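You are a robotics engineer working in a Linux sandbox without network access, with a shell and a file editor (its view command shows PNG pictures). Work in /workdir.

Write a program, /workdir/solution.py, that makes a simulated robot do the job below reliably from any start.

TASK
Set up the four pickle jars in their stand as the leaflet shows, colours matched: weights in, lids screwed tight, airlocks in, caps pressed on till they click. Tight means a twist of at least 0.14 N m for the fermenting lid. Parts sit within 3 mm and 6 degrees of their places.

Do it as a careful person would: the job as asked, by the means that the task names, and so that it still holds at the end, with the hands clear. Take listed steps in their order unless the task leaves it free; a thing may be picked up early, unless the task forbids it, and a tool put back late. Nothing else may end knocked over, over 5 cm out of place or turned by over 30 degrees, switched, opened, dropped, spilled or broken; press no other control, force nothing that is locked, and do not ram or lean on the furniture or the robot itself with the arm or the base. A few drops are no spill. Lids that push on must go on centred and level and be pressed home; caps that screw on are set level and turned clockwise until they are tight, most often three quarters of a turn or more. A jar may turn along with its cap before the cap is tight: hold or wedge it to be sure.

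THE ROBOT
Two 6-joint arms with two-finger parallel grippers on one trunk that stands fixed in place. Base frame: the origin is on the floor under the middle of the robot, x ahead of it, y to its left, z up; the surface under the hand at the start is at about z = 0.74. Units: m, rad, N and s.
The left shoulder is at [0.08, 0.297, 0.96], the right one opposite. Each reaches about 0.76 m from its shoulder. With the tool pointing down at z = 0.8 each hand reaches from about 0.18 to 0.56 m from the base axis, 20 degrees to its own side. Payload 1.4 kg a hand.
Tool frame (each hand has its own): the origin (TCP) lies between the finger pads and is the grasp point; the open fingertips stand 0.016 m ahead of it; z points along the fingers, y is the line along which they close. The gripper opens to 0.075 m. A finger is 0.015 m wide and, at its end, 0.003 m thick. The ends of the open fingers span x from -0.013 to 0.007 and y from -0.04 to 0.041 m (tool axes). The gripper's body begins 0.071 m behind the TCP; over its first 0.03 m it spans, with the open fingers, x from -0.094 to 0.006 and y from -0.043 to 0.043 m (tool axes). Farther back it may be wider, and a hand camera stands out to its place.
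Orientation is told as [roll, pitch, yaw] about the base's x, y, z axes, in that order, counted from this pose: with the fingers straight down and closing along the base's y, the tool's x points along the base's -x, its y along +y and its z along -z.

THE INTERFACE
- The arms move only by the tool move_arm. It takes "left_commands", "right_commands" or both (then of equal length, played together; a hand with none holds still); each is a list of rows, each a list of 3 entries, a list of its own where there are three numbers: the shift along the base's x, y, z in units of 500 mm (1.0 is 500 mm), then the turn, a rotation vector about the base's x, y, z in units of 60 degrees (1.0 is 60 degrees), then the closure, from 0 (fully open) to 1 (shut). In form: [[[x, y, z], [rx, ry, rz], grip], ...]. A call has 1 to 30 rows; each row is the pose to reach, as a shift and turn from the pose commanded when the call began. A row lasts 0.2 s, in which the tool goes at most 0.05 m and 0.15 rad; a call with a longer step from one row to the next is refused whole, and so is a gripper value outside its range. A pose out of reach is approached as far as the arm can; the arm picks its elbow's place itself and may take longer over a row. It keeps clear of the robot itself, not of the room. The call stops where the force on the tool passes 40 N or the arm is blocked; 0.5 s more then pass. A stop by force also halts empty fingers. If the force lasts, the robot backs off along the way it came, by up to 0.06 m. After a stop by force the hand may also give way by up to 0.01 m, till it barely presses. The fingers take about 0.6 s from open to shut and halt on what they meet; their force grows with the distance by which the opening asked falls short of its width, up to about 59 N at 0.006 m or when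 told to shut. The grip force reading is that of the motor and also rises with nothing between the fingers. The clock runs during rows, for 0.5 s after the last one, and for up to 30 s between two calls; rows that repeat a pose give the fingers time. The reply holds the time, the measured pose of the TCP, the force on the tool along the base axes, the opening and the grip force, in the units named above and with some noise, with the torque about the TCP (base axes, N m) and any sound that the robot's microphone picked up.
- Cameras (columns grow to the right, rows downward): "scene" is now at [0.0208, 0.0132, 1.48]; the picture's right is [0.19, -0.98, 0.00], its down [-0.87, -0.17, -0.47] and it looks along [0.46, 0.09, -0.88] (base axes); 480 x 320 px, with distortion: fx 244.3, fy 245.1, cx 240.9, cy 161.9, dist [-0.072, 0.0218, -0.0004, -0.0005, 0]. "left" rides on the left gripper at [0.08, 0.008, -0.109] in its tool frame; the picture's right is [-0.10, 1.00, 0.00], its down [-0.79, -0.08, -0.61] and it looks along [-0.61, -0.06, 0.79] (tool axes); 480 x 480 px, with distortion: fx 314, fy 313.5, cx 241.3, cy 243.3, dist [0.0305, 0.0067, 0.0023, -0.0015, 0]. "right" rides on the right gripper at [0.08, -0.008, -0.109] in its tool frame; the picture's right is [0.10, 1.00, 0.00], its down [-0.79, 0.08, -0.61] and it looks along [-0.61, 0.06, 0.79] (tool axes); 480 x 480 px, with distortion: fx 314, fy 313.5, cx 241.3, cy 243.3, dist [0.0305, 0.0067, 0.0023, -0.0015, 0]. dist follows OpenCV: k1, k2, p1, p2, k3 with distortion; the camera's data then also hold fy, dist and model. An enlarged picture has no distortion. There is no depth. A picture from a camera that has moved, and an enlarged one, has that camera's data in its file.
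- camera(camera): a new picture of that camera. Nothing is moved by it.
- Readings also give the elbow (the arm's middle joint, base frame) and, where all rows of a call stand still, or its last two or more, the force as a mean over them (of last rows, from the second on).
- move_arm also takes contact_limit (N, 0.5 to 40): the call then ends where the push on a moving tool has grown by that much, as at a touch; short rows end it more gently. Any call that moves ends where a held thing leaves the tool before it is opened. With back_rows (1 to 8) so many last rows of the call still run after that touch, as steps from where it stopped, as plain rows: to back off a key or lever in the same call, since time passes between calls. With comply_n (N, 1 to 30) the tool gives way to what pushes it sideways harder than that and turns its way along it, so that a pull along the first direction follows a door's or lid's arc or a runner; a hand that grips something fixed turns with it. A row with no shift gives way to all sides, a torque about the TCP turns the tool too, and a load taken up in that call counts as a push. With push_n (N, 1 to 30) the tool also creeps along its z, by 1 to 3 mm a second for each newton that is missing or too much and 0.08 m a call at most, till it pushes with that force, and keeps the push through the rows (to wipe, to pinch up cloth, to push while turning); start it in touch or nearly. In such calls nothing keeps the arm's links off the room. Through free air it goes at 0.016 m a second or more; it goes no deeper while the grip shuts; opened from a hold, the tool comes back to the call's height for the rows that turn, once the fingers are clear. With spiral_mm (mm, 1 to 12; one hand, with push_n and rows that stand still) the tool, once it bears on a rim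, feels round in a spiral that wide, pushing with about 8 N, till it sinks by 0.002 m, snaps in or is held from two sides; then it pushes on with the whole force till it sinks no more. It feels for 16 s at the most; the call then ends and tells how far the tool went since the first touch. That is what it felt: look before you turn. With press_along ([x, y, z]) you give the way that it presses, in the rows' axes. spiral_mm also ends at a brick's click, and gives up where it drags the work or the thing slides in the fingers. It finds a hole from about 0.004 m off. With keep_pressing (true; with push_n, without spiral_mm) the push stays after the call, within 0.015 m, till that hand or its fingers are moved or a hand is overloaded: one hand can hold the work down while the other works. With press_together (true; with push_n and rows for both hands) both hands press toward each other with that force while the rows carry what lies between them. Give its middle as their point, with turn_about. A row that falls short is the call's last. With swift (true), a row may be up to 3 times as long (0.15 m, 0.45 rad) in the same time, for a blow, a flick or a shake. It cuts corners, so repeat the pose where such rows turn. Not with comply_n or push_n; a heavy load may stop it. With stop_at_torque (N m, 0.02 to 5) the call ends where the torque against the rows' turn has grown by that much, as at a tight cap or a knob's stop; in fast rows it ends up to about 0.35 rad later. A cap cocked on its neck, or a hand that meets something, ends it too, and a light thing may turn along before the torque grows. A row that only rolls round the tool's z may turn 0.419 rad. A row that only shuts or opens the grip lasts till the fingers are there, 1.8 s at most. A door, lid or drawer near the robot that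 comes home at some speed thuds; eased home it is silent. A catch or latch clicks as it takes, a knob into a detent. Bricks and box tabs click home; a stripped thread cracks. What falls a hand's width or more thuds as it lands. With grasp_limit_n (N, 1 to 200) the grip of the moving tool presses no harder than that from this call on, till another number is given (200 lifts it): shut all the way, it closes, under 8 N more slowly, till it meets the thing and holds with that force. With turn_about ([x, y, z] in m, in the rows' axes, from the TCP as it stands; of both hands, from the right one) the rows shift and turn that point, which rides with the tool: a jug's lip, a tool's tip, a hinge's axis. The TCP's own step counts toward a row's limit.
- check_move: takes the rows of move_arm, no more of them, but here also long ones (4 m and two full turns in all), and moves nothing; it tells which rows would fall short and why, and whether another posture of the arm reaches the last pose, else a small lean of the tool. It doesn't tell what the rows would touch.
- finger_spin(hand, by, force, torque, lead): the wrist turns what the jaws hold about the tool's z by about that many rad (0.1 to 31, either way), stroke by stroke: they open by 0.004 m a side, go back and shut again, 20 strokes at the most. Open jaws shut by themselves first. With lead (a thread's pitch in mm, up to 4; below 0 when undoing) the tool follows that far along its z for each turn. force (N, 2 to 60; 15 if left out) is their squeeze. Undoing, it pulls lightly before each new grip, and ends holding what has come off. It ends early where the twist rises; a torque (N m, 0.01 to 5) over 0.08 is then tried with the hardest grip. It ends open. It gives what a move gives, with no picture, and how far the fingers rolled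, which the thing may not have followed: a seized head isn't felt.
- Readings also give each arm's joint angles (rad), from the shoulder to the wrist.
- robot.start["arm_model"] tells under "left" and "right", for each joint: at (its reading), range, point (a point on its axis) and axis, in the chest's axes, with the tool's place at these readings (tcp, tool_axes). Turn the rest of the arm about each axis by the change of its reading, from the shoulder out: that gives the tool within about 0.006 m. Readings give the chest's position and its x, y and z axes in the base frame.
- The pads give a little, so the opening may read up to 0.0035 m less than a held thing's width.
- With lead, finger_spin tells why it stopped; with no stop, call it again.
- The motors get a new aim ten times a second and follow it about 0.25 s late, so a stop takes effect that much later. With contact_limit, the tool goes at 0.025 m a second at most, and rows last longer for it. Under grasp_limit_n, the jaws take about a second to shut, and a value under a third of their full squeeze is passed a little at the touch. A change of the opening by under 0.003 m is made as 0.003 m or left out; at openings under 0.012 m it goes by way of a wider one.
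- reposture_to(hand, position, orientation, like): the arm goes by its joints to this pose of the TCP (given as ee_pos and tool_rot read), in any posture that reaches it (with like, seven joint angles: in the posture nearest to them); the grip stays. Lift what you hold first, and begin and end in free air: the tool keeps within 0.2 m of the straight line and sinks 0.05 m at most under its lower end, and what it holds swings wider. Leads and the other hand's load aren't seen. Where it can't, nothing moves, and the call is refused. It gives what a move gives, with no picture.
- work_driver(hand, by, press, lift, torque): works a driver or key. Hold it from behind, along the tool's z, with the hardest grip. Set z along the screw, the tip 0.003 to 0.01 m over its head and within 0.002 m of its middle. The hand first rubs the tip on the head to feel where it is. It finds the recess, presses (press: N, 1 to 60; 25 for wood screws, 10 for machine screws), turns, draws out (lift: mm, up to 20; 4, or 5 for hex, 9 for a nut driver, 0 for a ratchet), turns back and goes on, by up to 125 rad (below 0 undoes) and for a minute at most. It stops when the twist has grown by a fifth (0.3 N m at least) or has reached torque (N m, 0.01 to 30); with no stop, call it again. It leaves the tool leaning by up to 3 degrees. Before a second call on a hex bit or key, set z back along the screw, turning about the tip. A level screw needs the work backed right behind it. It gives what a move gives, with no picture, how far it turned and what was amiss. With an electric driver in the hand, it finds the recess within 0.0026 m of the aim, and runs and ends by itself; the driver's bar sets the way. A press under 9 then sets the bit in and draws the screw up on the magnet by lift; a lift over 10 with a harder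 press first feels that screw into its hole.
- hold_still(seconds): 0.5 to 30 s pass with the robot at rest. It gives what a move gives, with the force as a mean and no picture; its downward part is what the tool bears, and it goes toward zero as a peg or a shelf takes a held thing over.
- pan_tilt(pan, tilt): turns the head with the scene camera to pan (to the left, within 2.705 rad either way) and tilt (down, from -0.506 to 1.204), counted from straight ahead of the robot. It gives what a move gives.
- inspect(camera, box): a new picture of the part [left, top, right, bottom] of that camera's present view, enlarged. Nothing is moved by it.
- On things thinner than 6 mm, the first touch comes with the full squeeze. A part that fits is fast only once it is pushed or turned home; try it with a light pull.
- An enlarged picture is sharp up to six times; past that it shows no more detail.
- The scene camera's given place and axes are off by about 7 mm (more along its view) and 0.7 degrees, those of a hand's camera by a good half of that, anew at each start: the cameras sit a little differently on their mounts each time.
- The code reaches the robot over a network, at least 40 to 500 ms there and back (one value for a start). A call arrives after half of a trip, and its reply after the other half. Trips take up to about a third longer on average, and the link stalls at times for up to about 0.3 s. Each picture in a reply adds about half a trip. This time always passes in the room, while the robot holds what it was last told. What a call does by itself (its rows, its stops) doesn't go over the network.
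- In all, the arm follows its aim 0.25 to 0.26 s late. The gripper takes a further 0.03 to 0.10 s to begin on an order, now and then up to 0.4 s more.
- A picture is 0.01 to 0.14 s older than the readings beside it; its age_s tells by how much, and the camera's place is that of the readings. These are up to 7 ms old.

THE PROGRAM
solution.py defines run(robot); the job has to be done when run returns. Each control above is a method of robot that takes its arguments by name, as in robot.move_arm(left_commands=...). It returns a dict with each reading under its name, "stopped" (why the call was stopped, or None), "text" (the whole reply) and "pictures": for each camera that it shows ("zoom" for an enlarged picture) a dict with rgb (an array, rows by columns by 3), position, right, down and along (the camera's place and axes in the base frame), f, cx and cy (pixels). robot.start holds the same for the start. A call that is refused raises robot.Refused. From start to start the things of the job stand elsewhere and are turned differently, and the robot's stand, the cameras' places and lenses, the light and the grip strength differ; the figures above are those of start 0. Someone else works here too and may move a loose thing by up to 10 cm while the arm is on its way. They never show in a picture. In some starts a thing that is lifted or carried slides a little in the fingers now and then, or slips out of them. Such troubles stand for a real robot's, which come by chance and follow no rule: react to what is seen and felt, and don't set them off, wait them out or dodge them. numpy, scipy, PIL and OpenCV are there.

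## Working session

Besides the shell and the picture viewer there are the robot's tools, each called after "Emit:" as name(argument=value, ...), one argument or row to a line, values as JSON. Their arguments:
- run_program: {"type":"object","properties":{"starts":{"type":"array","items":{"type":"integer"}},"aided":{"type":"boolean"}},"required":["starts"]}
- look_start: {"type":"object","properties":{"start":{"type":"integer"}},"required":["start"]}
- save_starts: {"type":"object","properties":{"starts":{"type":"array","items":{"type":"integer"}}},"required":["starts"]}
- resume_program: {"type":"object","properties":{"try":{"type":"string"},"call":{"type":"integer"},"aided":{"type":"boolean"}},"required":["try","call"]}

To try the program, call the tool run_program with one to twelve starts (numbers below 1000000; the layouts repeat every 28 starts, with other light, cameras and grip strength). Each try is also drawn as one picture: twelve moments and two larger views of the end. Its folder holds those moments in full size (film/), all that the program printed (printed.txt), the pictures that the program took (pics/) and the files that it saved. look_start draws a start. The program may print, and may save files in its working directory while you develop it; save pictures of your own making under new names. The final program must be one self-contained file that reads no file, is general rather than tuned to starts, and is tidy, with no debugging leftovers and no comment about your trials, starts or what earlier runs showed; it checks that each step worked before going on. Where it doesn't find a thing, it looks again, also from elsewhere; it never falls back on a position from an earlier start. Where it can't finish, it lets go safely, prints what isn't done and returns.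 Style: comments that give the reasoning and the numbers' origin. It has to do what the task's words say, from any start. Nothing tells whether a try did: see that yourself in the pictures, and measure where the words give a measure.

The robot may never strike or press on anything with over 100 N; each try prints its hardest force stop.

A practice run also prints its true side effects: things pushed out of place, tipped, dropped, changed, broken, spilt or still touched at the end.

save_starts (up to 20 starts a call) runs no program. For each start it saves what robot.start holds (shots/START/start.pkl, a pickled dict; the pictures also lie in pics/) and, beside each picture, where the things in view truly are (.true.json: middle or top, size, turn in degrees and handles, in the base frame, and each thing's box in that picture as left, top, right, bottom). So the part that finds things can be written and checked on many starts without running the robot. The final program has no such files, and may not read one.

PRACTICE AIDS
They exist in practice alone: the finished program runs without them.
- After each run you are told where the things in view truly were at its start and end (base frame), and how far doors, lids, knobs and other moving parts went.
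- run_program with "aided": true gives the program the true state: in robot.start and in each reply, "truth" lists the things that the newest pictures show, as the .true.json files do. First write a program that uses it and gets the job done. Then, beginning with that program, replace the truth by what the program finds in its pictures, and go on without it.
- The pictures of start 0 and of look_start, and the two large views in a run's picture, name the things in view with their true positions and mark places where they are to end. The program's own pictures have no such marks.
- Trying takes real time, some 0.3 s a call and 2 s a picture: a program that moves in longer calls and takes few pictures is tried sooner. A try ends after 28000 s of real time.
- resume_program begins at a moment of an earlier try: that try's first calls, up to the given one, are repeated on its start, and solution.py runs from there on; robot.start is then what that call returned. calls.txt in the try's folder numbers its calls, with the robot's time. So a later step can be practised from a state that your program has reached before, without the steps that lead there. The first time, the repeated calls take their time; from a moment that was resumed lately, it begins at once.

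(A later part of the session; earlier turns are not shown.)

```bash
cd /workdir && cat src/c_vision.py src/d_model.py
```

```text
# ------------------------------------------------------------------------------------------------
# Fitting those shapes to the edges in a picture.
# ------------------------------------------------------------------------------------------------

# Brightness, red - green and yellow - blue. Brightness counts less, since shadows change it.
OPPONENT = np.array([[0.3, 0.3, 0.3], [0.7, -0.7, 0.0], [0.4, 0.4, -0.8]], np.float32)


class Picture:
    """An enlarged (hence undistorted) picture. pose: the camera, with x right, y down, z ahead."""

    def __init__(self, data):
        self.rgb = np.ascontiguousarray(data["rgb"][..., :3])
        self.f, self.centre = data["f"], np.array([data["cx"], data["cy"]])
        axes = np.c_[data["right"], data["down"], data["along"]]
        self.told = self.pose = Pose(data["position"], Rotation.from_matrix(axes).as_matrix())
        self.size = np.array(self.rgb.shape[1::-1])
        self.hidden = np.zeros(self.rgb.shape[:2], np.uint8)  # where the robot is in the way
        self.blurred, self.backdrop = {}, None

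    def project(self, points):
        local = (np.asarray(points) - self.pose.p) @ self.pose.R
        return self.centre + self.f * local[..., :2] / np.maximum(local[..., 2:], 1e-3)

    def rays(self, pixels):
        flat = (np.asarray(pixels, float) - self.centre) / self.f
        return unit(np.concatenate([flat, np.ones_like(flat[..., :1])], -1) @ self.pose.R.T)

    def on_plane(self, pixels, z):
        rays = self.rays(pixels)
        return self.pose.p + rays * ((z - self.pose.p[2]) / np.minimum(rays[..., 2:], -1e-3))

    def floor(self):
        """For each pixel, the point of the table's plane that lies behind it."""
        return self.on_plane(np.stack(np.meshgrid(*map(np.arange, self.size)), -1), TABLE_Z)

    def shows(self, pixels, margin=3):
        inside = ((pixels > margin) & (pixels < self.size - 1 - margin)).all(-1)
        at = np.clip(pixels, 0, self.size - 1).astype(int)
        return inside & (self.hidden[at[..., 1], at[..., 0]] == 0)

    def hide(self, points):
        """Mark the convex hull of these points as hidden."""
        points = points[(points - self.pose.p) @ self.pose.z > 0.015]
        if len(points) > 2:
            hull = cv2.convexHull(np.clip(self.project(points), -9000, 9000).astype(np.int32))
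            cv2.fillConvexPoly(self.hidden, hull, 1)

    def sample(self, pixels, blur):
        if blur not in self.blurred:
            self.blurred[blur] = cv2.GaussianBlur(self.rgb.astype(np.float32) @ OPPONENT.T, (0, 0), blur)
        return cv2.remap(self.blurred[blur], pixels.astype(np.float32), None, cv2.INTER_LINEAR,
                         borderMode=cv2.BORDER_REPLICATE)


class Edges:
    """The edges of one thing that a picture should show, each with its expected change of colour."""

    def __init__(self, picture, kind, colour, pose, others, count=70):
        self.picture = picture
        eye = picture.pose.p
        distance = norm(pose.p - eye)
        spacing = 0.005 if kind == "stand" else 2 * np.pi * RADIUS[kind] / count
        spacing = max(spacing, 2.0 * distance / picture.f)
        points, tangents, tags = outline(kind, colour, pose.inv()(eye), spacing)
        world = pose(points)
        pixels = picture.project(world)
        along = picture.project(world + 1e-3 * tangents @ pose.R.T) - pixels
        normals = unit(along)[:, ::-1] * [1, -1]
        # Rays just either side of each point tell whether it is an edge, and of which colours.
        scene = [(kind, colour, pose)] + others
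        step = normals * 1e-4 * picture.f / distance
        sides = np.vstack([pixels + step, pixels - step])
        behind = np.tile(picture.backdrop(picture.on_plane(pixels, TABLE_Z)), (2, 1))
        depth, seen = cast(eye, picture.rays(sides), scene, behind)
        n = len(points)
        change = (seen[:n] - seen[n:]) @ OPPONENT.T
        size = np.linalg.norm(change, axis=1)
        free = np.maximum(depth[:n], depth[n:]) > np.linalg.norm(world - eye, axis=1) - 0.0015
        edge = free & (size > 12) & ((world - eye) @ picture.pose.z > 0.03)
        keep = edge & picture.shows(pixels)
        self.in_view = keep.sum() / max(edge.sum(), 1)
        self.points, self.tangents, self.tags = points[keep], tangents[keep], tags[keep]
        self.change, self.size = unit(change[keep]), size[keep]
        self.normals, self.pixels = normals[keep], pixels[keep]

    def __len__(self):
        return len(self.points)

    def strength(self, difference):
        """How well differences of colour (edges by places by 3) agree with the expected ones."""
        part = np.einsum("ijk,ik->ij", difference, self.change)
        cosine = part / (np.linalg.norm(difference, axis=2) + 1e-6)
        return np.maximum(part, 0) * np.clip((cosine - 0.3) / 0.5, 0, 1)

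    def search(self, radius):
        """The shift (pixels, within radius) at which the picture suits these edges best; its score."""
        stride = int(np.clip(round(radius / 10), 1, 3))
        steps = np.arange(-int(radius / stride), int(radius / stride) + 1) * stride
        shifts = np.stack(np.meshgrid(steps, steps), -1).reshape(-1, 2)
        shifts = shifts[np.hypot(*shifts.T) <= radius]
        at = self.pixels[:, None] + shifts
        across = self.normals[:, None] * (0.8 + stride)
        blur = 0.4 + 0.5 * stride
        strength = self.strength(self.picture.sample(at + across, blur) - self.picture.sample(at - across, blur))
        weight = np.sqrt(self.size)
        score = weight @ np.minimum(strength / (0.4 * self.size[:, None]), 1) / weight.sum()
        best = np.argmax(score)
        return shifts[best].astype(float), float(score[best])

    def measure(self, pose, span):
        """For each edge: its offset along its normal (pixels), a weight, and the change of that
        offset with a twist of the thing."""
        picture = self.picture
        world = pose(self.points)
        pixels = picture.project(world)
        offsets = np.arange(-span - 1.5, span + 1.6, 0.5)
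        at = pixels[:, None] + offsets[:, None] * self.normals[:, None]
        profile = picture.sample(at, 0.8)
        strength = self.strength(profile[:, 4:] - profile[:, :-4])
        offsets = offsets[2:-2]
        middle = strength[:, 1:-1]
        peaks = np.where((middle >= strength[:, :-2]) & (middle > strength[:, 2:]), middle, 0)
        best = np.argmax(peaks * np.exp(-0.5 * (offsets[1:-1] / span) ** 2), 1)
        row = np.arange(len(self))
        a, b, c = (strength[row, best + i] for i in range(3))
        offset = offsets[best + 1] + 0.25 * (a - c) / np.minimum(a - 2 * b + c, -1e-6)
        peak = peaks[row, best]
        weight = np.clip((peak - 0.04 * self.size - 1.5) / 15, 0, 1) * picture.shows(pixels)
        local = (world - picture.pose.p) @ picture.pose.R
        slope = np.c_[self.normals, -(self.normals * local[:, :2]).sum(1) / local[:, 2]]
        slope = slope * (picture.f / local[:, 2:]) @ picture.pose.R.T
        return np.where(weight > 0, offset, 0), weight, np.c_[slope, np.cross(world - pose.p, slope)]


class Fit:
    """A thing's pose as a picture shows it. prior: the covariance of a twist from the guess."""

    def __init__(self, picture, kind, colour, guess, others, prior, radius):
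        self.pose, self.score, self.support, self.count = guess, 0.0, 0.0, 0
        self.information, self.pull = np.zeros((6, 6)), np.zeros(6)
        edges = Edges(picture, kind, colour, guess, others)
        self.in_view = edges.in_view
        if len(edges) < 12:
            return
        firmness = np.linalg.inv(prior + 1e-12 * np.eye(6))
        shift, self.score = edges.search(radius)
        slopes = edges.measure(guess, 1)[2]
        self.step(guess, firmness, edges.normals @ shift, np.full(len(edges), 0.2), slopes)
        coarse = max(3.0, 0.002 * picture.f / norm(guess.p - picture.pose.p))
        for i, span in enumerate((1.5 * coarse, coarse, coarse, 2.5, 2.0, 2.0)):
            if i in (0, 3):
                edges = Edges(picture, kind, colour, self.pose, others)
                if len(edges) < 12:
                    return
            offset, weight, slopes = edges.measure(self.pose, span)
            robust = weight / (1 + (offset / (0.4 * span)) ** 2)
            self.step(guess, firmness, offset, robust, slopes)
        self.edges, self.offset, self.weight = edges, offset, weight
        self.count, self.in_view = len(edges), edges.in_view
        self.score = edges.search(1.5)[1]
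        self.support = float(np.mean((weight > 0.15) & (np.abs(offset) < 1.2)))

    def step(self, guess, firmness, offset, weight, slopes):
        self.information = slopes.T @ (slopes * weight[:, None])
        pull = slopes.T @ (offset * weight)
        twist = np.linalg.solve(self.information + firmness, pull - firmness @ guess.twist_to(self.pose))
        self.pose = self.pose.nudged(twist)
        self.pull = pull - self.information @ twist


# ------------------------------------------------------------------------------------------------
# The arm's geometry. Lengths and ranges are those of robot.start["arm_model"], without its idle
# third joint: shoulder yaw, shoulder pitch, elbow, wrist pitch, wrist yaw, roll.
# ------------------------------------------------------------------------------------------------

SIDE = {"left": -1, "right": 1}
SHOULDER_AHEAD, UPPER_ARM, FOREARM, WRIST_DROP = 0.02, 0.264, np.array([0.245, 0, 0.06]), 0.074
WRIST_IN_TOOL = np.array([-0.044, 0, -0.1663])
# A margin is kept to each end of travel, and to the stretched elbow (0.24 rad).
JOINT_LOW, JOINT_HIGH = np.array([-2.4, -1.4, 0.5, -1.4, 0.2, -1.95]), np.array([2.4, 1.95, 2.9, 1.5, 2.94, 1.95])
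MASSES = np.array([1.25, 0.6, 0.75, 0.6])  # kg, lumped at elbow, wrist pitch, wrist yaw and hand
FULL_WIDTH = 0.075
FINGERTIP = np.array([0.0055, 0.00135, 0.016])  # its y counts from the finger's inner face


def about(axis, angle):
    """A turn about the x, y or z axis (0, 1, 2)."""
    R = np.eye(3)
    i, j = (axis + 1) % 3, (axis + 2) % 3
    R[i, i] = R[j, j] = np.cos(angle)
    R[j, i] = np.sin(angle)
    R[i, j] = -R[j, i]
    return R


def yaw_axis(hand):
    return np.array([0.06, -0.3 * SIDE[hand], 0.96])


class Posture:
    """Where the joints and the tool are at these joint angles."""

    def __init__(self, hand, q):
        self.q, s = q, SIDE[hand]
        yawed = about(2, s * q[0])
        upper = yawed @ about(1, q[1])
        fore = upper @ about(1, q[2] - np.pi / 2)
        pitched = fore @ about(1, q[3] - np.pi / 2)
        swung = pitched @ about(0, -s * (q[4] - np.pi / 2))
        self.points = np.cumsum([yaw_axis(hand), yawed[:, 0] * SHOULDER_AHEAD, upper[:, 2] * UPPER_ARM,
                                 fore @ FOREARM, -pitched[:, 2] * WRIST_DROP, np.zeros(3)], axis=0)
        self.axes = np.array([s * UP] + [yawed[:, 1]] * 3 + [-s * pitched[:, 0], -s * swung[:, 2]])
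        R = swung @ about(2, -s * q[5]) @ TOOL_DOWN
        self.tool = Pose(self.points[5] - R @ WRIST_IN_TOOL, R)

    def slopes(self, point):
        """The twist at a point of the tool for a radian of each joint (in columns)."""
        return np.vstack([np.cross(self.axes, point - self.points).T, self.axes.T])

    def gravity(self, load):
        """Gravity's torque about each joint, with a load (N) at the TCP."""
        places = np.vstack([self.points[2:5], (self.points[5] + self.tool.p) / 2, self.tool.p])
        beyond = np.arange(6)[:, None] <= np.array([1, 2, 3, 5, 5])
        levers = ((places - self.points[:, None]) * (beyond * np.r_[9.81 * MASSES, load])[..., None]).sum(1)
        return self.axes[:, 1] * levers[:, 0] - self.axes[:, 0] * levers[:, 1]


def joints_for(hand, tool):
    """The joint angles, elbow up, that give this pose; a pose too far away stretches the elbow."""
    s = SIDE[hand]
    wrist = tool(WRIST_IN_TOOL) - yaw_axis(hand)
    yaw = np.arctan2(wrist[1], wrist[0])
    R = about(2, -yaw) @ tool.R
    sway, pitch = np.arcsin(np.clip(R[1, 2], -1, 1)), np.arctan2(-R[0, 2], -R[2, 2])
    out = np.hypot(*wrist[:2]) - SHOULDER_AHEAD + WRIST_DROP * np.sin(pitch)
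    up = wrist[2] + WRIST_DROP * np.cos(pitch)
    fore = norm(FOREARM)
    bend = np.arccos(np.clip((out ** 2 + up ** 2 - UPPER_ARM ** 2 - fore ** 2) / (2 * UPPER_ARM * fore), -1, 1))
    shoulder = np.arctan2(out, up) - np.arctan2(fore * np.sin(bend), UPPER_ARM + fore * np.cos(bend))
    elbow = bend + np.arctan2(FOREARM[2], FOREARM[0])
    rest = about(0, -sway) @ about(1, -pitch) @ R @ TOOL_DOWN
    return np.array([s * yaw, shoulder, elbow, pitch + np.pi - shoulder - elbow, np.pi / 2 - s * sway,
                     -s * np.arctan2(rest[1, 0], rest[0, 0])])


def leaning(heading, tilt):
    """Tool axes with the fingers closing level, and leaning by tilt from straight down toward heading."""
    return about(2, heading) @ about(1, -tilt) @ TOOL_DOWN


def lattice(xs, ys, zs):
    return np.array(list(itertools.product(xs, ys, zs)), float)


def finger_points(width, side, margin=0.0):
    """Points along the edges of one finger, a wedge that grows from its tip, in the tool's frame."""
    rings = []
    for z in (0.016 + margin, 0.004, -0.008, -0.02, -0.033, -0.046, -0.06):
        part = min(1.0, (0.016 - z) / 0.076)
        xs = np.linspace(0.001 - 0.051 * part - margin, 0.007 + margin, 2 if part < 0.2 else 4)
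        rings.append(lattice(xs, side * (width / 2 + np.array([-margin, 0.003 + 0.021 * part + margin])), [z]))
    return np.vstack(rings)


# The gripper's body, the camera, and the camera's bracket, as points on their hulls.
BODY = lattice(np.linspace(-0.094, 0.006, 6), np.linspace(-0.06, 0.06, 7), (-0.066, -0.1))
CAMERA = lattice((0.062, 0.08, 0.098), (-0.026, 0, 0.026), (-0.095, -0.135))
BRACKET = lattice((0.0, 0.02, 0.04), (-0.02, 0.02), (-0.1, -0.14))
LINK_RADIUS = 0.045
PLATE = lattice((0.1, 0.17), (-0.38, 0.38), (0.83, 0.853))  # the front of the plate that carries the arms
```

```bash
cd /workdir && cat src/e_world.py
```

```text
# ------------------------------------------------------------------------------------------------
# One Kalman filter holds all that is uncertain: the cameras' mounts, how each arm truly differs
# from its readings, and where each thing is, on the table or in a hand.
# ------------------------------------------------------------------------------------------------

def carried(slopes, offset):
    """Twists of a rigid body (in columns), told at a point that lies offset from the former one."""
    return np.vstack([slopes[:3] - skew(offset) @ slopes[3:], slopes[3:]])


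def both(R):
    return np.kron(np.eye(2), R)


def spread(across, up, tilt, spin=0.0):
    return np.diag(np.square([across, across, up, tilt, tilt, spin]))


class Belief:
    SIZE = 6 + 2 * 30 + 21 * 6  # the head, two arms, the stand and twenty parts

    def __init__(self):
        self.parts, self.used, self.cov = [], 0, np.zeros((self.SIZE, self.SIZE))

    def add(self, part, sigmas):
        slot = slice(self.used, self.used + len(sigmas))
        self.cov[slot, slot] = np.diag(np.square(sigmas))
        self.parts.append(part)
        self.used = slot.stop
        return slot

    def slopes(self, slot, block):
        slopes = np.zeros((len(block), self.SIZE))
        slopes[:, slot] = block
        return slopes

    def fade(self, slot, keep, fresh):
        """Keep that share of each of these errors, and add this covariance."""
        self.cov[slot] *= np.reshape(keep, (-1, 1))
        self.cov[:, slot] *= keep
        self.cov[slot, slot] += fresh

    def update(self, slopes, information, pull):
        """Take in a measurement of slopes @ errors; pull is information @ what was measured."""
        cross = self.cov @ slopes.T
        gain = cross @ np.linalg.inv(np.eye(len(pull)) + information @ slopes @ cross)
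        change = gain @ pull
        self.cov -= gain @ information @ cross.T
        self.cov = (self.cov + self.cov.T) / 2
        for part in self.parts:
            part.correct(change[part.slot])


class Head:
    """The scene camera. The head stays still, so its error is one twist."""
    hand = "scene"

    def __init__(self, belief, data):
        self.belief, self.pose = belief, Picture(data).told
        self.f, self.centre, self.bend = data["f"], np.array([data["cx"], data["cy"]]), data["dist"][:2]
        self.size = np.array(data["rgb"].shape[1::-1])
        self.slot = belief.add(self, [0.008] * 3 + [0.8 * DEG] * 3)
        self.gain = np.ones(3)

    def correct(self, change):
        self.pose = self.pose.nudged(change)

    def view(self):
        return self.pose, self.belief.slopes(self.slot, np.eye(6))

    def box(self, point, zoom):
        """The part of the plain, distorted picture that lies round a point."""
        local = self.pose.inv()(point)
        flat = local[:2] / local[2]
        pixel = self.centre + self.f * flat * np.polyval([self.bend[1], self.bend[0], 1], flat @ flat)
        half = self.size / (2 * zoom)
        pixel = np.clip(pixel, half, self.size - half)
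        return [int(v) for v in np.r_[pixel - half, pixel + half]]


class Thing:
    """local is its pose in the base frame or, while it is held, in the tool's; None while unknown."""

    def __init__(self, belief, kind, colour=None):
        self.belief, self.kind, self.colour = belief, kind, colour
        self.local = self.holder = self.seat = None  # seat: the colour of its place, once it is there
        self.slot = belief.add(self, np.zeros(6))

    def __str__(self):
        return " ".join(filter(None, (self.colour, self.kind)))

    def correct(self, change):
        if self.local is not None:
            self.local = self.local.nudged(change)

    @property
    def pose(self):
        return self.local if self.holder is None else self.holder.tool @ self.local

    def frame(self):
        """Its pose, and how that changes with the errors."""
        if self.holder is None:
            return self.local, self.belief.slopes(self.slot, np.eye(6))
        tool, slopes = self.holder.frame()
        pose = tool @ self.local
        return pose, carried(slopes, pose.p - tool.p) + self.belief.slopes(self.slot, both(tool.R))

    def put(self, pose, doubt, holder=None):
        """It is now at this pose; doubt is a covariance. Both in the base frame."""
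        self.holder, self.local = holder, pose if holder is None else holder.tool.inv() @ pose
        self.loosen(doubt, 0.0)

    def loosen(self, doubt, keep=1.0):
        axes = np.eye(6) if self.holder is None else both(self.holder.tool.R)
        self.belief.fade(self.slot, keep, axes.T @ doubt @ axes)

    def freedom(self, shift):
        """The covariance of the ways it can have moved, by about that much."""
        if self.holder is not None or self.seat is not None:
            return spread(shift, shift, shift / 0.08)
        return sliding(self.kind, self.local, shift)

    @property
    def middle(self):
        return self.pose(UP * HEIGHT.get(self.kind, 0.0) / 2)


def is_lying(pose):
    return abs(pose.z[2]) < 0.7


def sliding(kind, pose, shift):
    """The covariance of a thing that rests on the table; turning shows only on long ones."""
    turns = kind == "stand" or is_lying(pose)
    return spread(shift, 1e-4, 0.1 * DEG, turns * shift / (0.2 if kind == "stand" else 0.03))


class ArmModel:
    """Where a hand truly is. errors: a twist of the arm's base, each joint's offset, its give under
    torque, and a play that is new whenever that joint has moved. Spreads are from calibration."""
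    PLAY = np.array([0.12, 0.07, 0.07, 0.1, 0.1, 0.1]) * DEG

    def __init__(self, belief, hand, reading):
        self.belief, self.hand, self.load, self.gain = belief, hand, 0.0, np.ones(3)
        self.errors, self.tips = np.zeros(24), []
        self.errors[4] = -1.0 * DEG
        self.errors[12:18] = np.array([0, 0.04, 0.08, 0.3, 0.15, 0.15]) * DEG
        sigmas = np.r_[0.012, 0.005, 0.005, np.array([0.4, 0.5, 0.4, 0.6, 0.6, 0.6, 2.8, 2.8, 2.8]) * DEG,
                       0.6 * self.errors[12:18], self.PLAY, [0.004] * 3, [0.4 * DEG] * 3]
        self.slot = belief.add(self, sigmas)
        self.q = joints_for(hand, self.read_pose(reading))
        self.mount = self.read_pose(reading).inv() @ Picture(reading["pictures"][hand]).told
        self.read(reading)

    def read_pose(self, reading):
        R = Rotation.from_euler("xyz", reading[self.hand + "_tool_rot"]).as_matrix()
        return Pose(reading[self.hand + "_ee_pos"], R @ TOOL_DOWN)

    def read(self, reading):
        q = joints_for(self.hand, self.read_pose(reading))
        keep = np.exp(-np.maximum(np.abs(q - self.q) - 0.001, 0) / 0.03)
        self.errors[18:] *= keep
        start = self.slot.start
        self.belief.fade(slice(start + 18, start + 24), keep, np.diag((1 - keep ** 2) * self.PLAY ** 2))
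        self.q, self.width = q, reading[self.hand + "_width"]
        self.force, self.torque = (np.array(reading[self.hand + key]) for key in ("_ft_force", "_ft_torque"))
        self.correct(np.zeros(30))

    def correct(self, change):
        self.errors += change[:24]
        self.mount = self.mount.nudged(change[24:])
        self.base = Pose().turned_about(yaw_axis(self.hand), self.errors[3:6]).moved(self.errors[:3])
        self.posture = Posture(self.hand, self.q + self.deflection(self.q))
        self.tool = self.base @ self.posture.tool

    def deflection(self, q):
        return self.errors[6:12] + self.errors[12:18] * Posture(self.hand, q).gravity(self.load) + self.errors[18:]

    def joints(self, tool):
        """The readings at which the tool truly has this pose."""
        q = joints_for(self.hand, self.base.inv() @ tool)
        return q - self.deflection(q)

    def posture_for(self, tool):
        """The arm's posture with the tool at this pose, or None if it is out of reach."""
        q = joints_for(self.hand, self.base.inv() @ tool)
        read = q - self.errors[6:12]
        if q[2] > JOINT_LOW[2] - 0.03 and (read > JOINT_LOW).all() and (read < JOINT_HIGH).all():
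            return Posture(self.hand, q)
        return None

    def frame(self):
        joint = both(self.base.R) @ self.posture.slopes(self.posture.tool.p)
        block = np.c_[carried(np.eye(6), self.tool.p - yaw_axis(self.hand)), joint,
                      joint * self.posture.gravity(self.load), joint, np.zeros((6, 6))]
        return self.tool, self.belief.slopes(self.slot, block)

    def mount_slopes(self, block):
        return self.belief.slopes(slice(self.slot.stop - 6, self.slot.stop), block)

    def view(self):
        tool, slopes = self.frame()
        eye = tool @ self.mount
        return eye, carried(slopes, eye.p - tool.p) + self.mount_slopes(both(tool.R))

    def hulls(self, with_links):
        """Convex parts that may hide things from a camera."""
        parts = [self.tool(finger_points(self.width, side, 0.002)) for side in (1, -1)] + [self.tool(BODY)]
        if with_links:
            ball = LINK_RADIUS * unit(lattice(*[(-1, 0, 1)] * 3))
            joints = np.vstack([self.base(self.posture.points[1:5]), self.tool([-0.044, 0, -0.1])])
            parts += [self.tool(CAMERA), self.tool(BRACKET)]
            parts += [np.vstack([a + ball, b + ball]) for a, b in zip(joints, joints[1:])]
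        return parts

    def fingertips(self):
        return self.tool(FINGERTIP * [[1, 1, 1], [1, -1, 1]] + np.outer([1, -1], [0, self.width / 2, 0]))

    def find_fingertips(self, picture):
        """Pixels of the ends of the two dark fingers, or None."""
        grey = cv2.GaussianBlur(picture.rgb.max(2).astype(np.float32), (0, 0), 0.7)
        steps = np.arange(-0.014, 0.014, 1e-4)
        found = []
        for tip in self.fingertips():
            end, back = picture.project([tip, tip - 0.03 * self.tool.z])
            along = unit(end - back) * picture.f / ((tip - picture.pose.p) @ picture.pose.z)
            at = end + steps[:, None, None] * along + steps[:, None] * along[::-1] * [1, -1]
            patch = cv2.remap(grey, at.astype(np.float32), None, cv2.INTER_LINEAR)
            dark, light = np.percentile(patch[:30], 15), np.median(patch[-60:])
            labels = cv2.connectedComponents((patch < (dark + light) / 2).astype(np.uint8))[1]
            if light < 1.4 * dark or not labels[0].any():
                return None
            rows, columns = np.nonzero(labels == np.bincount(labels[0][labels[0] > 0]).argmax())
            last = rows > rows.max() - 15
            found.append(at[rows[last], columns[last]].mean(0))
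        return np.array(found)

    def calibrate_mount(self, picture):
        """The open fingertips tie the camera to the fingers, once three pictures agree on where they show."""
        pixels = self.find_fingertips(picture) if self.tips is not None and self.width > 0.0735 else None
        if pixels is None:
            return
        self.tips.append(pixels)
        alike = [each for each in self.tips if np.abs(each - pixels).max() < 1.2]
        if len(alike) < 3:
            return
        self.tips = None
        for _ in range(2):  # twice, since the first correction is too large to be linear
            eye = picture.pose = self.view()[0]
            tips = self.fingertips()
            expected = picture.project(tips)
            block = np.zeros((4, 6))
            for i, twist in enumerate(1e-4 * both(self.tool.R).T):
                picture.pose = eye.nudged(twist)
                block[:, i] = (picture.project(tips) - expected).ravel() / 1e-4
            self.belief.update(self.mount_slopes(block), np.eye(4), (np.mean(alike, axis=0) - expected).ravel())
```

```bash
cd /workdir && cat src/f_survey.py
```

```text
# ------------------------------------------------------------------------------------------------
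# Looking: finding things that are not yet known, and measuring those that are.
# ------------------------------------------------------------------------------------------------

SEEN = 0.42  # the share of its edges that confirms a known thing
FOUND = 0.48  # the vote that proves a new one
# For each kind: the height and the radius of the patch of colour that hints at it.
HINT = {"jar": (0.07, 0.02), "lid": (0.016, 0.028), "weight": (0.009, 0.018), "airlock": (0.046, 0.011),
        "cap": (0.013, 0.015)}


def likeness(rgb, paint):
    """From 0 to 1: how near each pixel is to a paint. Hue varies least with the light, so it counts most."""
    hue, strength, value = cv2.split(cv2.cvtColor(rgb.astype(np.float32) + 4, cv2.COLOR_RGB2HSV))
    own_hue, own_strength, own_value = cv2.cvtColor(np.float32([[paint]]) + 4, cv2.COLOR_RGB2HSV)[0, 0]
    off = (np.square(((hue - own_hue + 180) % 360 - 180) / 20 * min(1.0, own_strength / 0.45))
           + np.square((strength - own_strength) / (0.13 + 0.22 * own_strength)) + np.square(np.log(value / own_value) / 0.4))
    return np.exp(-0.5 * off)


def disc(radius):
    return cv2.getStructuringElement(cv2.MORPH_ELLIPSE, (2 * int(radius) + 1,) * 2)


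def largest_patch(mask):
    count, labels, stats, _ = cv2.connectedComponentsWithStats(mask.astype(np.uint8))
    return labels == (1 + np.argmax(stats[1:, cv2.CC_STAT_AREA]) if count > 1 else -1)


def pixels_of(mask):
    return np.argwhere(mask)[:, ::-1]


def patches(picture, paint, radius, where=True):
    """Pixels in the middle of patches of this colour and about this radius, the plainest first."""
    size = radius * picture.f / norm(picture.on_plane(picture.size * [0.5, 0.6], TABLE_Z) - picture.pose.p)
    alike = cv2.GaussianBlur(likeness(picture.rgb, paint) * ((picture.hidden == 0) & where), (0, 0), 0.55 * size)
    peaks = pixels_of((alike > 0.2) & (alike >= cv2.dilate(alike, np.ones((2 * int(size) + 1,) * 2))))
    return peaks[np.argsort(-alike[peaks[:, 1], peaks[:, 0]])]


def lying(point, heading, kind):
    """The pose of a thing on its side, with its middle over point and its top toward heading."""
    R = about(2, heading) @ about(1, np.pi / 2)
    return Pose(np.r_[point[:2], TABLE_Z + RADIUS[kind]] - R[:, 2] * HEIGHT[kind] / 2, R)


def envelope(kind, margin=0.0):
    """Points round a thing's foot and top, in its own frame."""
    return np.array([[(RADIUS[kind] + margin) * np.cos(a), (RADIUS[kind] + margin) * np.sin(a), z]
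                     for a in np.arange(8) * np.pi / 4 for z in (-margin, HEIGHT[kind] + margin)])


def resting(picture, kind, pose):
    """The pose on the table that looks the same in this picture."""
    pixel = picture.project(pose(UP * HEIGHT[kind] / 2))
    if is_lying(pose):
        return lying(picture.on_plane(pixel, TABLE_Z + RADIUS[kind]), np.arctan2(*pose.z[1::-1]), kind)
    return Pose(picture.on_plane(pixel, TABLE_Z + HEIGHT[kind] / 2) - UP * HEIGHT[kind] / 2)


def agreement(picture, kind, colour, pose, others):
    """From 0 to 1: how well the colours within a thing's outline are those expected."""
    corners = picture.project(pose(envelope(kind)))
    pixels = lattice(*np.linspace(corners.min(0), corners.max(0), 24).T, [0])[:, :2]
    pixels = pixels[picture.shows(pixels)]
    if len(pixels) < 40:
        return 0.0
    rays, behind = picture.rays(pixels), picture.backdrop(picture.on_plane(pixels, TABLE_Z))
    expected = cast(picture.pose.p, rays, [(kind, colour, pose)] + others, behind)[1]
    own = np.abs(expected - cast(picture.pose.p, rays, others, behind)[1]).sum(1) > 1
    off = (picture.sample(pixels[:, None], 0.8)[:, 0] - expected @ OPPONENT.T)[own] / (45, 25, 35)
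    return float(np.exp(-0.5 * np.square(off).sum(1)).mean()) if own.any() else 0.0


class Block:
    """An obstacle: a rectangle (middle, heading, half sides), widened by radius, solid up to top."""

    def __init__(self, middle, heading, half, top, radius=0.0):
        self.middle, self.heading, self.half = np.array(middle[:2], float), heading, np.array(half, float)
        self.top, self.radius = top, radius

    @classmethod
    def around(cls, points, top):
        middle, sides, angle = cv2.minAreaRect(points[:, :2].astype(np.float32))
        return cls(middle, angle * DEG, np.array(sides) / 2, top)

    def outside(self, points):
        """How far the points lie outside it, seen from above; negative within."""
        over = np.abs((np.asarray(points)[..., :2] - self.middle) @ about(2, self.heading)[:2, :2]) - self.half
        return np.linalg.norm(np.maximum(over, 0), axis=-1) + np.minimum(over.max(-1), 0) - self.radius


def block_of(thing):
    pose = thing.pose
    if thing.kind == "stand":
        return Block(pose((STAND_LOW + STAND_HIGH) / 2), np.arctan2(*pose.R[1::-1, 0]), (STAND_HIGH - STAND_LOW)[:2] / 2,
                     TABLE_Z + STAND_HIGH[2])
    height, radius = HEIGHT[thing.kind], RADIUS[thing.kind]
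    if is_lying(pose):
        return Block(thing.middle, np.arctan2(*pose.z[1::-1]), (height / 2, radius), thing.middle[2] + radius)
    return Block(thing.middle, 0, (0, 0), pose.p[2] + height, radius)


class World:
    def __init__(self, robot, arm_type):
        self.robot, self.belief = robot, Belief()
        self.arms = {hand: arm_type(self, hand, robot.start) for hand in SIDE}
        self.stand = Thing(self.belief, "stand")
        self.things = [self.stand] + [Thing(self.belief, kind, colour if kind in ("jar", "lid") else None)
                                      for kind in HEIGHT for colour in COLOURS]
        self.head = self.leaflet = self.rack = None
        self.table = Block((0.6, 0), 0, (0.35, 0.7), TABLE_Z)  # a first guess, until it is seen

    def known(self, kind=None):
        return [thing for thing in self.things if thing.local is not None and kind in (None, thing.kind)]

    def scene(self, without=None):
        return [(thing.kind, thing.colour, thing.pose) for thing in self.known() if thing is not without]

    def enlarge(self, camera, box):
        return self.robot.inspect(camera=camera.hand, box=box)["pictures"]["zoom"]

    def prepare(self, data, camera):
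        """Mark where the robot hides the view, and even out the light by the table's colour."""
        picture = Picture(data)
        picture.pose, picture.backdrop = camera.view()[0], self.backdrop
        hulls = [hull for arm in self.arms.values() for hull in arm.hulls(arm is not camera)]
        for hull in hulls + [PLATE] * (camera is self.head):
            picture.hide(hull)
        grid = lattice(np.arange(8, picture.size[0], 12), np.arange(8, picture.size[1], 12), [0])[:, :2].astype(int)
        grid = grid[picture.shows(grid) & (self.table.outside(picture.on_plane(grid, TABLE_Z)) < -0.02)]
        colours = picture.rgb[grid[:, 1], grid[:, 0]].astype(float)
        colours = colours[(colours[:, 2] > 1.12 * colours[:, 0]) & (colours[:, 2] > colours[:, 1])]
        if len(colours) > 60:  # the table's sheen shifts its colour, so only half of a cast is taken out
            gain = np.log(PAINT["table"] / np.median(colours, axis=0))
            camera.gain = np.exp(np.clip((gain + gain.mean()) / 2, -0.6, 0.9))
        # Burnt-out white has to stay white, so the curve bends at the middle.
        curve = np.dstack([np.interp(np.arange(256), (0, 150 / max(gain, 1), 255), (0, 150 * min(gain, 1), 255))
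                           for gain in camera.gain])
        picture.rgb = cv2.LUT(picture.rgb, curve.astype(np.uint8))
        return picture

    def backdrop(self, points):
        """The colour seen toward these points of the table's plane: the table's, or that of leaflet and walls."""
        pale = self.table.outside(points) > 0
        if self.leaflet:
            pale |= self.leaflet.outside(points) < -0.005
        return np.where(pale[:, None], np.array(PAINT["wall"], float), PAINT["table"])

    def panorama(self):
        """The table in six enlarged pictures, joined into one."""
        head = self.head
        f, centre, size = 2.9 * head.f, np.array([800.0, 340.0]), (1600, 690)
        joined, filled = np.zeros(size[::-1] + (3,), np.uint8), np.zeros(size[::-1], bool)
        for left, top in itertools.product((8, 162, 316), (58, 166)):
            data = self.enlarge(head, [left, top, left + 162, top + 110])
            tile = self.prepare(data, head)
            move = np.c_[f / tile.f * np.eye(2), centre - f / tile.f * tile.centre]
            tile = cv2.warpAffine(np.dstack([tile.rgb, 255 - 255 * tile.hidden]), move, size)
            whole = tile[..., 3] == 255
            joined[whole], filled = tile[whole, :3], filled | whole
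        picture = Picture(dict(data, rgb=joined, f=f, cx=centre[0], cy=centre[1]))
        picture.pose, picture.backdrop, picture.hidden[~filled] = head.pose, self.backdrop, 1
        return picture

    def measure(self, picture, camera, thing, slack=0.003):
        """Fit a known thing and learn from it. True if seen, False if surely not there, else None."""
        eye, eye_slopes = camera.view()
        picture.pose = eye
        pose, slopes = thing.frame()
        distance = (thing.middle - eye.p) @ eye.z
        slopes = slopes - carried(eye_slopes, pose.p - eye.p)
        # No fit is trusted beyond 0.15 mm plus a quarter of a pixel.
        floor = 1.5e-4 + 0.25 * distance / picture.f
        floor = np.diag([floor] * 3 + [floor / (0.15 if thing is self.stand else 0.03)] * 3) ** 2
        expected = slopes @ self.belief.cov @ slopes.T + floor
        prior = 2 * expected + thing.freedom(slack)
        radius = min(70, 2 * np.sqrt(np.trace(prior[:3, :3]) / 2) * picture.f / distance)
        fit = Fit(picture, thing.kind, thing.colour, pose, self.scene(thing), prior, radius)
        trace("   ", camera.hand, thing, fit.count, round(fit.in_view, 2), round(fit.score, 2), np.round(pose.twist_to(fit.pose) * ([1e3] * 3 + [57] * 3), 1))
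        if fit.count < 20 or fit.score < SEEN:
            clear = fit.in_view > 0.7 and fit.count >= 40 and self.unhidden(eye, thing)
            return False if clear else None
        pull = fit.information @ pose.twist_to(fit.pose) + fit.pull
        jump = np.linalg.solve(np.eye(6) + fit.information @ expected, pull)
        if jump @ expected @ jump > 16:  # more than four sigmas: the thing itself must have shifted
            thing.loosen(thing.freedom(slack))
        blunt = np.linalg.inv(np.eye(6) + fit.information @ floor)
        self.belief.update(slopes, blunt @ fit.information, blunt @ pull)
        return True

    def unhidden(self, eye, thing):
        if thing is self.stand:
            return False
        points = thing.pose(lattice((-0.7, 0.7), (-0.7, 0.7), (0.2, 0.9)) * [RADIUS[thing.kind], RADIUS[thing.kind], HEIGHT[thing.kind]])
        depth = cast(eye.p, unit(points - eye.p), self.scene(thing))[0]
        return np.mean(depth > np.linalg.norm(points - eye.p, axis=1)) > 0.7

    def observe(self, picture, camera, first=(), most=21):
        """Measure the things in view, the given ones first, then the plainest. Returns each one's verdict."""
        def plainness(thing):
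            return norm(thing.middle - picture.pose.p) / RADIUS.get(thing.kind, 0.1)

        def in_view(thing):
            margin = -0.6 * picture.f * RADIUS.get(thing.kind, 0.2) / norm(thing.middle - picture.pose.p)
            pixel = picture.project(thing.middle)
            return ((thing.middle - picture.pose.p) @ picture.pose.z > 0.05
                    and (pixel > margin).all() and (pixel < picture.size - margin).all())

        rest = sorted((thing for thing in self.known() if thing not in first), key=plainness)
        chosen = [thing for thing in list(first) + rest if in_view(thing)][:most]
        return {thing: self.measure(picture, camera, thing) for thing in chosen}

    def map_room(self, picture):
        """The table, and the white leaflet that stands on it."""
        top = (likeness(picture.rgb, PAINT["table"]) > 0.55).astype(np.uint8)
        top = largest_patch(cv2.morphologyEx(top, cv2.MORPH_OPEN, disc(3)))
        self.table = Block.around(picture.on_plane(pixels_of(top), TABLE_Z), TABLE_Z)
        paper = ((likeness(picture.rgb, PAINT["white"]) > 0.45) & self.over_table(picture)).astype(np.uint8)
        paper = cv2.morphologyEx(paper, cv2.MORPH_CLOSE, disc(3))
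        paper = largest_patch(cv2.morphologyEx(paper, cv2.MORPH_OPEN, np.ones((7, 45))))  # wider than any part
        if paper.sum() > 2000:
            hull = picture.on_plane(cv2.convexHull(pixels_of(paper))[:, 0], TABLE_Z)
            sides = [(a, b) for a, b in zip(hull, np.roll(hull, 1, 0)) if a[0] + b[0] < 2 * hull[:, 0].max() - 0.08]
            a, b = max(sides, key=lambda side: abs(side[0][1] - side[1][1]))  # its foot
            R = rot(swing(EYE[1], (a - b) * np.sign(a[1] - b[1])))
            foot = (hull - a) @ R
            ends = foot[foot[:, 0] < 0.04, 1]
            self.leaflet = Block(a + R @ [0.1, (ends.min() + ends.max()) / 2, 0], np.arctan2(R[1, 0], R[0, 0]),
                                 (0.105, np.ptp(ends) / 2 + 0.01), TABLE_Z + 0.4)

    def over_table(self, picture):
        return (self.table.outside(picture.floor()) < -0.01) & (picture.hidden == 0)

    def find_rack(self, picture):
        """The low, dark wooden rack is whatever brown on the table no known thing accounts for."""
        red, blue = picture.rgb[..., 0], picture.rgb[..., 2]
        brown = ((red > blue) & (red < 190) & self.over_table(picture)).astype(np.uint8)
        for thing in self.known()[1:]:
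            cv2.fillConvexPoly(brown, cv2.convexHull(picture.project(thing.pose(envelope(thing.kind, 0.005))).astype(np.int32)), 0)
        for block in filter(None, (self.leaflet, block_of(self.stand))):
            brown[block.outside(picture.floor()) < 0.03] = 0
        count, labels, stats, middles = cv2.connectedComponentsWithStats(cv2.morphologyEx(brown, cv2.MORPH_OPEN, disc(4)))
        areas = stats[:, cv2.CC_STAT_AREA] * (np.arange(count) > 0)
        if areas.max() > 600:
            pieces = np.flatnonzero((areas > 250) & (np.abs(middles - middles[np.argmax(areas)]) < (190, 40)).all(1))
            self.rack = Block.around(picture.on_plane(pixels_of(np.isin(labels, pieces)), TABLE_Z + 0.015), TABLE_Z + 0.028)
            length = np.argmax(self.rack.half)  # it is 0.23 m long; either end may be the hidden one
            self.rack.half[length] = max(self.rack.half[length], 0.23 - self.rack.half[length])

    def find_stand(self, picture):
        """Its outer labels, a green and a purple patch at the right distance, give a guess to fit."""
        ends = [picture.on_plane(patches(picture, PAINT[colour], 0.007)[:20], TABLE_Z + STAND_HIGH[2])
                for colour in (COLOURS[0], COLOURS[-1])]
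        fits = []
        for first, last in itertools.product(*ends):
            if abs(norm(last - first) - np.ptp(list(POCKET_X.values()))) < 0.04:
                R = about(2, np.arctan2(*(last - first)[1::-1]))
                guess = Pose((first + last) / 2 - R @ [0, LABEL_Y, STAND_HIGH[2]], R)
                fits.append(Fit(picture, "stand", None, guess, [], spread(0.02, 0.01, DEG, 0.05), 20))
        best = max(fits, key=lambda fit: fit.score, default=None)
        trace("stand", best and best.score, len(fits))
        if best and best.score > FOUND:
            flat = Pose(picture.on_plane(picture.project(best.pose.p), TABLE_Z), rot(swing(best.pose.z, UP)) @ best.pose.R)
            self.stand.put(flat, sliding("stand", flat, 0.03))

    def hints(self, picture, kind, colour):
        """Points of the table over which a patch of this thing's colour lies."""
        paint = PICKLE[colour] if kind == "jar" else PAINT[colour or {"weight": "clay", "cap": "orange"}.get(kind, "white")]
        height, radius = HINT[kind]
        pale = self.leaflet and kind in ("airlock", "weight")  # these would merge with the paper
        peaks = patches(picture, paint, radius, self.leaflet.outside(picture.floor()) > 0 if pale else True)
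        points = picture.on_plane(peaks, TABLE_Z + height)
        free = self.table.outside(points) < -0.005
        if self.leaflet:
            free &= self.leaflet.outside(points) > 0
        if pale:  # before the leaflet only the lower part shows against the table
            cut = self.leaflet.outside(picture.on_plane(peaks, TABLE_Z)) < 0.025
            return np.vstack([points[free], picture.on_plane(peaks[free & cut], TABLE_Z + height / 2)])
        return points[free]

    def taken(self, kind, pose):
        """Whether a thing at this pose would lie within a known one."""
        middle = pose(UP * HEIGHT[kind] / 2)
        return any(thing.holder is None and block_of(thing).outside(middle) < 0.5 * RADIUS[kind] for thing in self.known())

    def try_hint(self, picture, kind, colour, point):
        """Poses at which a thing near this point fits the picture, upright or on its side."""
        reach = picture.f / norm(point - picture.pose.p)
        guess = Pose(np.r_[point[:2], TABLE_Z])
        fits = [Fit(picture, kind, colour, guess, self.scene(), spread(0.015, 0.003, DEG), 0.018 * reach)]
        if fits[0].score < 0.8 and kind in ("airlock", "jar"):
            point = picture.on_plane(picture.project(point), TABLE_Z + RADIUS[kind])
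            guesses = [lying(point, heading, kind) for heading in np.arange(0, 360, 15) * DEG]
            edges = [Edges(picture, kind, colour, guess, [], 24) for guess in guesses]
            scores = np.array([each.search(0.028 * reach)[1] if len(each) > 12 else 0 for each in edges])
            fits += [Fit(picture, kind, colour, guesses[i], self.scene(), spread(0.015, 0.003, DEG, 0.2), 0.028 * reach)
                     for i in np.argsort(-scores)[:2] if scores[i] > 0.35]
        poses = [resting(picture, kind, fit.pose) for fit in fits if fit.score > SEEN and fit.count >= 40]
        return [pose for pose in poses if self.table.outside(pose.p) < 0 and not self.taken(kind, pose)]

    def vote(self, pictures, kind, colour, pose):
        """How well edges and colours bear a pose out, over all pictures that show it."""
        total, weights = 0.0, 0.1
        for picture in pictures:
            radius = 0.005 * picture.f / norm(pose.p - picture.pose.p)
            fit = Fit(picture, kind, colour, pose, self.scene(), spread(0.002, 0.001, 0.5 * DEG), radius)
            weight = min(1.0, fit.count / 100)
            if weight:
                total += weight * np.sqrt(fit.score * agreement(picture, kind, colour, fit.pose, self.scene()))
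                weights += weight
        return total / weights - 0.05 * is_lying(pose)

    def search(self, pictures):
        """Try the missing things at their hints. Plain ones go first, so that they can't pass for others."""
        for kinds, least in ((("lid", "cap", "weight"), FOUND + 0.08), (("jar", "airlock", "lid", "cap", "weight"), FOUND)):
            for kind, colour in dict.fromkeys((t.kind, t.colour) for kind in kinds for t in self.things if t.kind == kind):
                vacant = [t for t in self.things if (t.kind, t.colour) == (kind, colour) and t.local is None]
                poses = [pose for picture in pictures if vacant for point in self.hints(picture, kind, colour)[:16]
                         if not self.taken(kind, Pose(point)) for pose in self.try_hint(picture, kind, colour, point)]
                votes = [self.vote(pictures, kind, colour, pose) for pose in poses]
                for i in np.argsort(votes)[::-1]:
                    trace("  cand", kind, colour, round(votes[i], 2), least, poses[i].p, is_lying(poses[i]), len(vacant))
                    if vacant and votes[i] > least and not self.taken(kind, poses[i]):
                        vacant.pop().put(poses[i], sliding(kind, poses[i], 0.004))
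```

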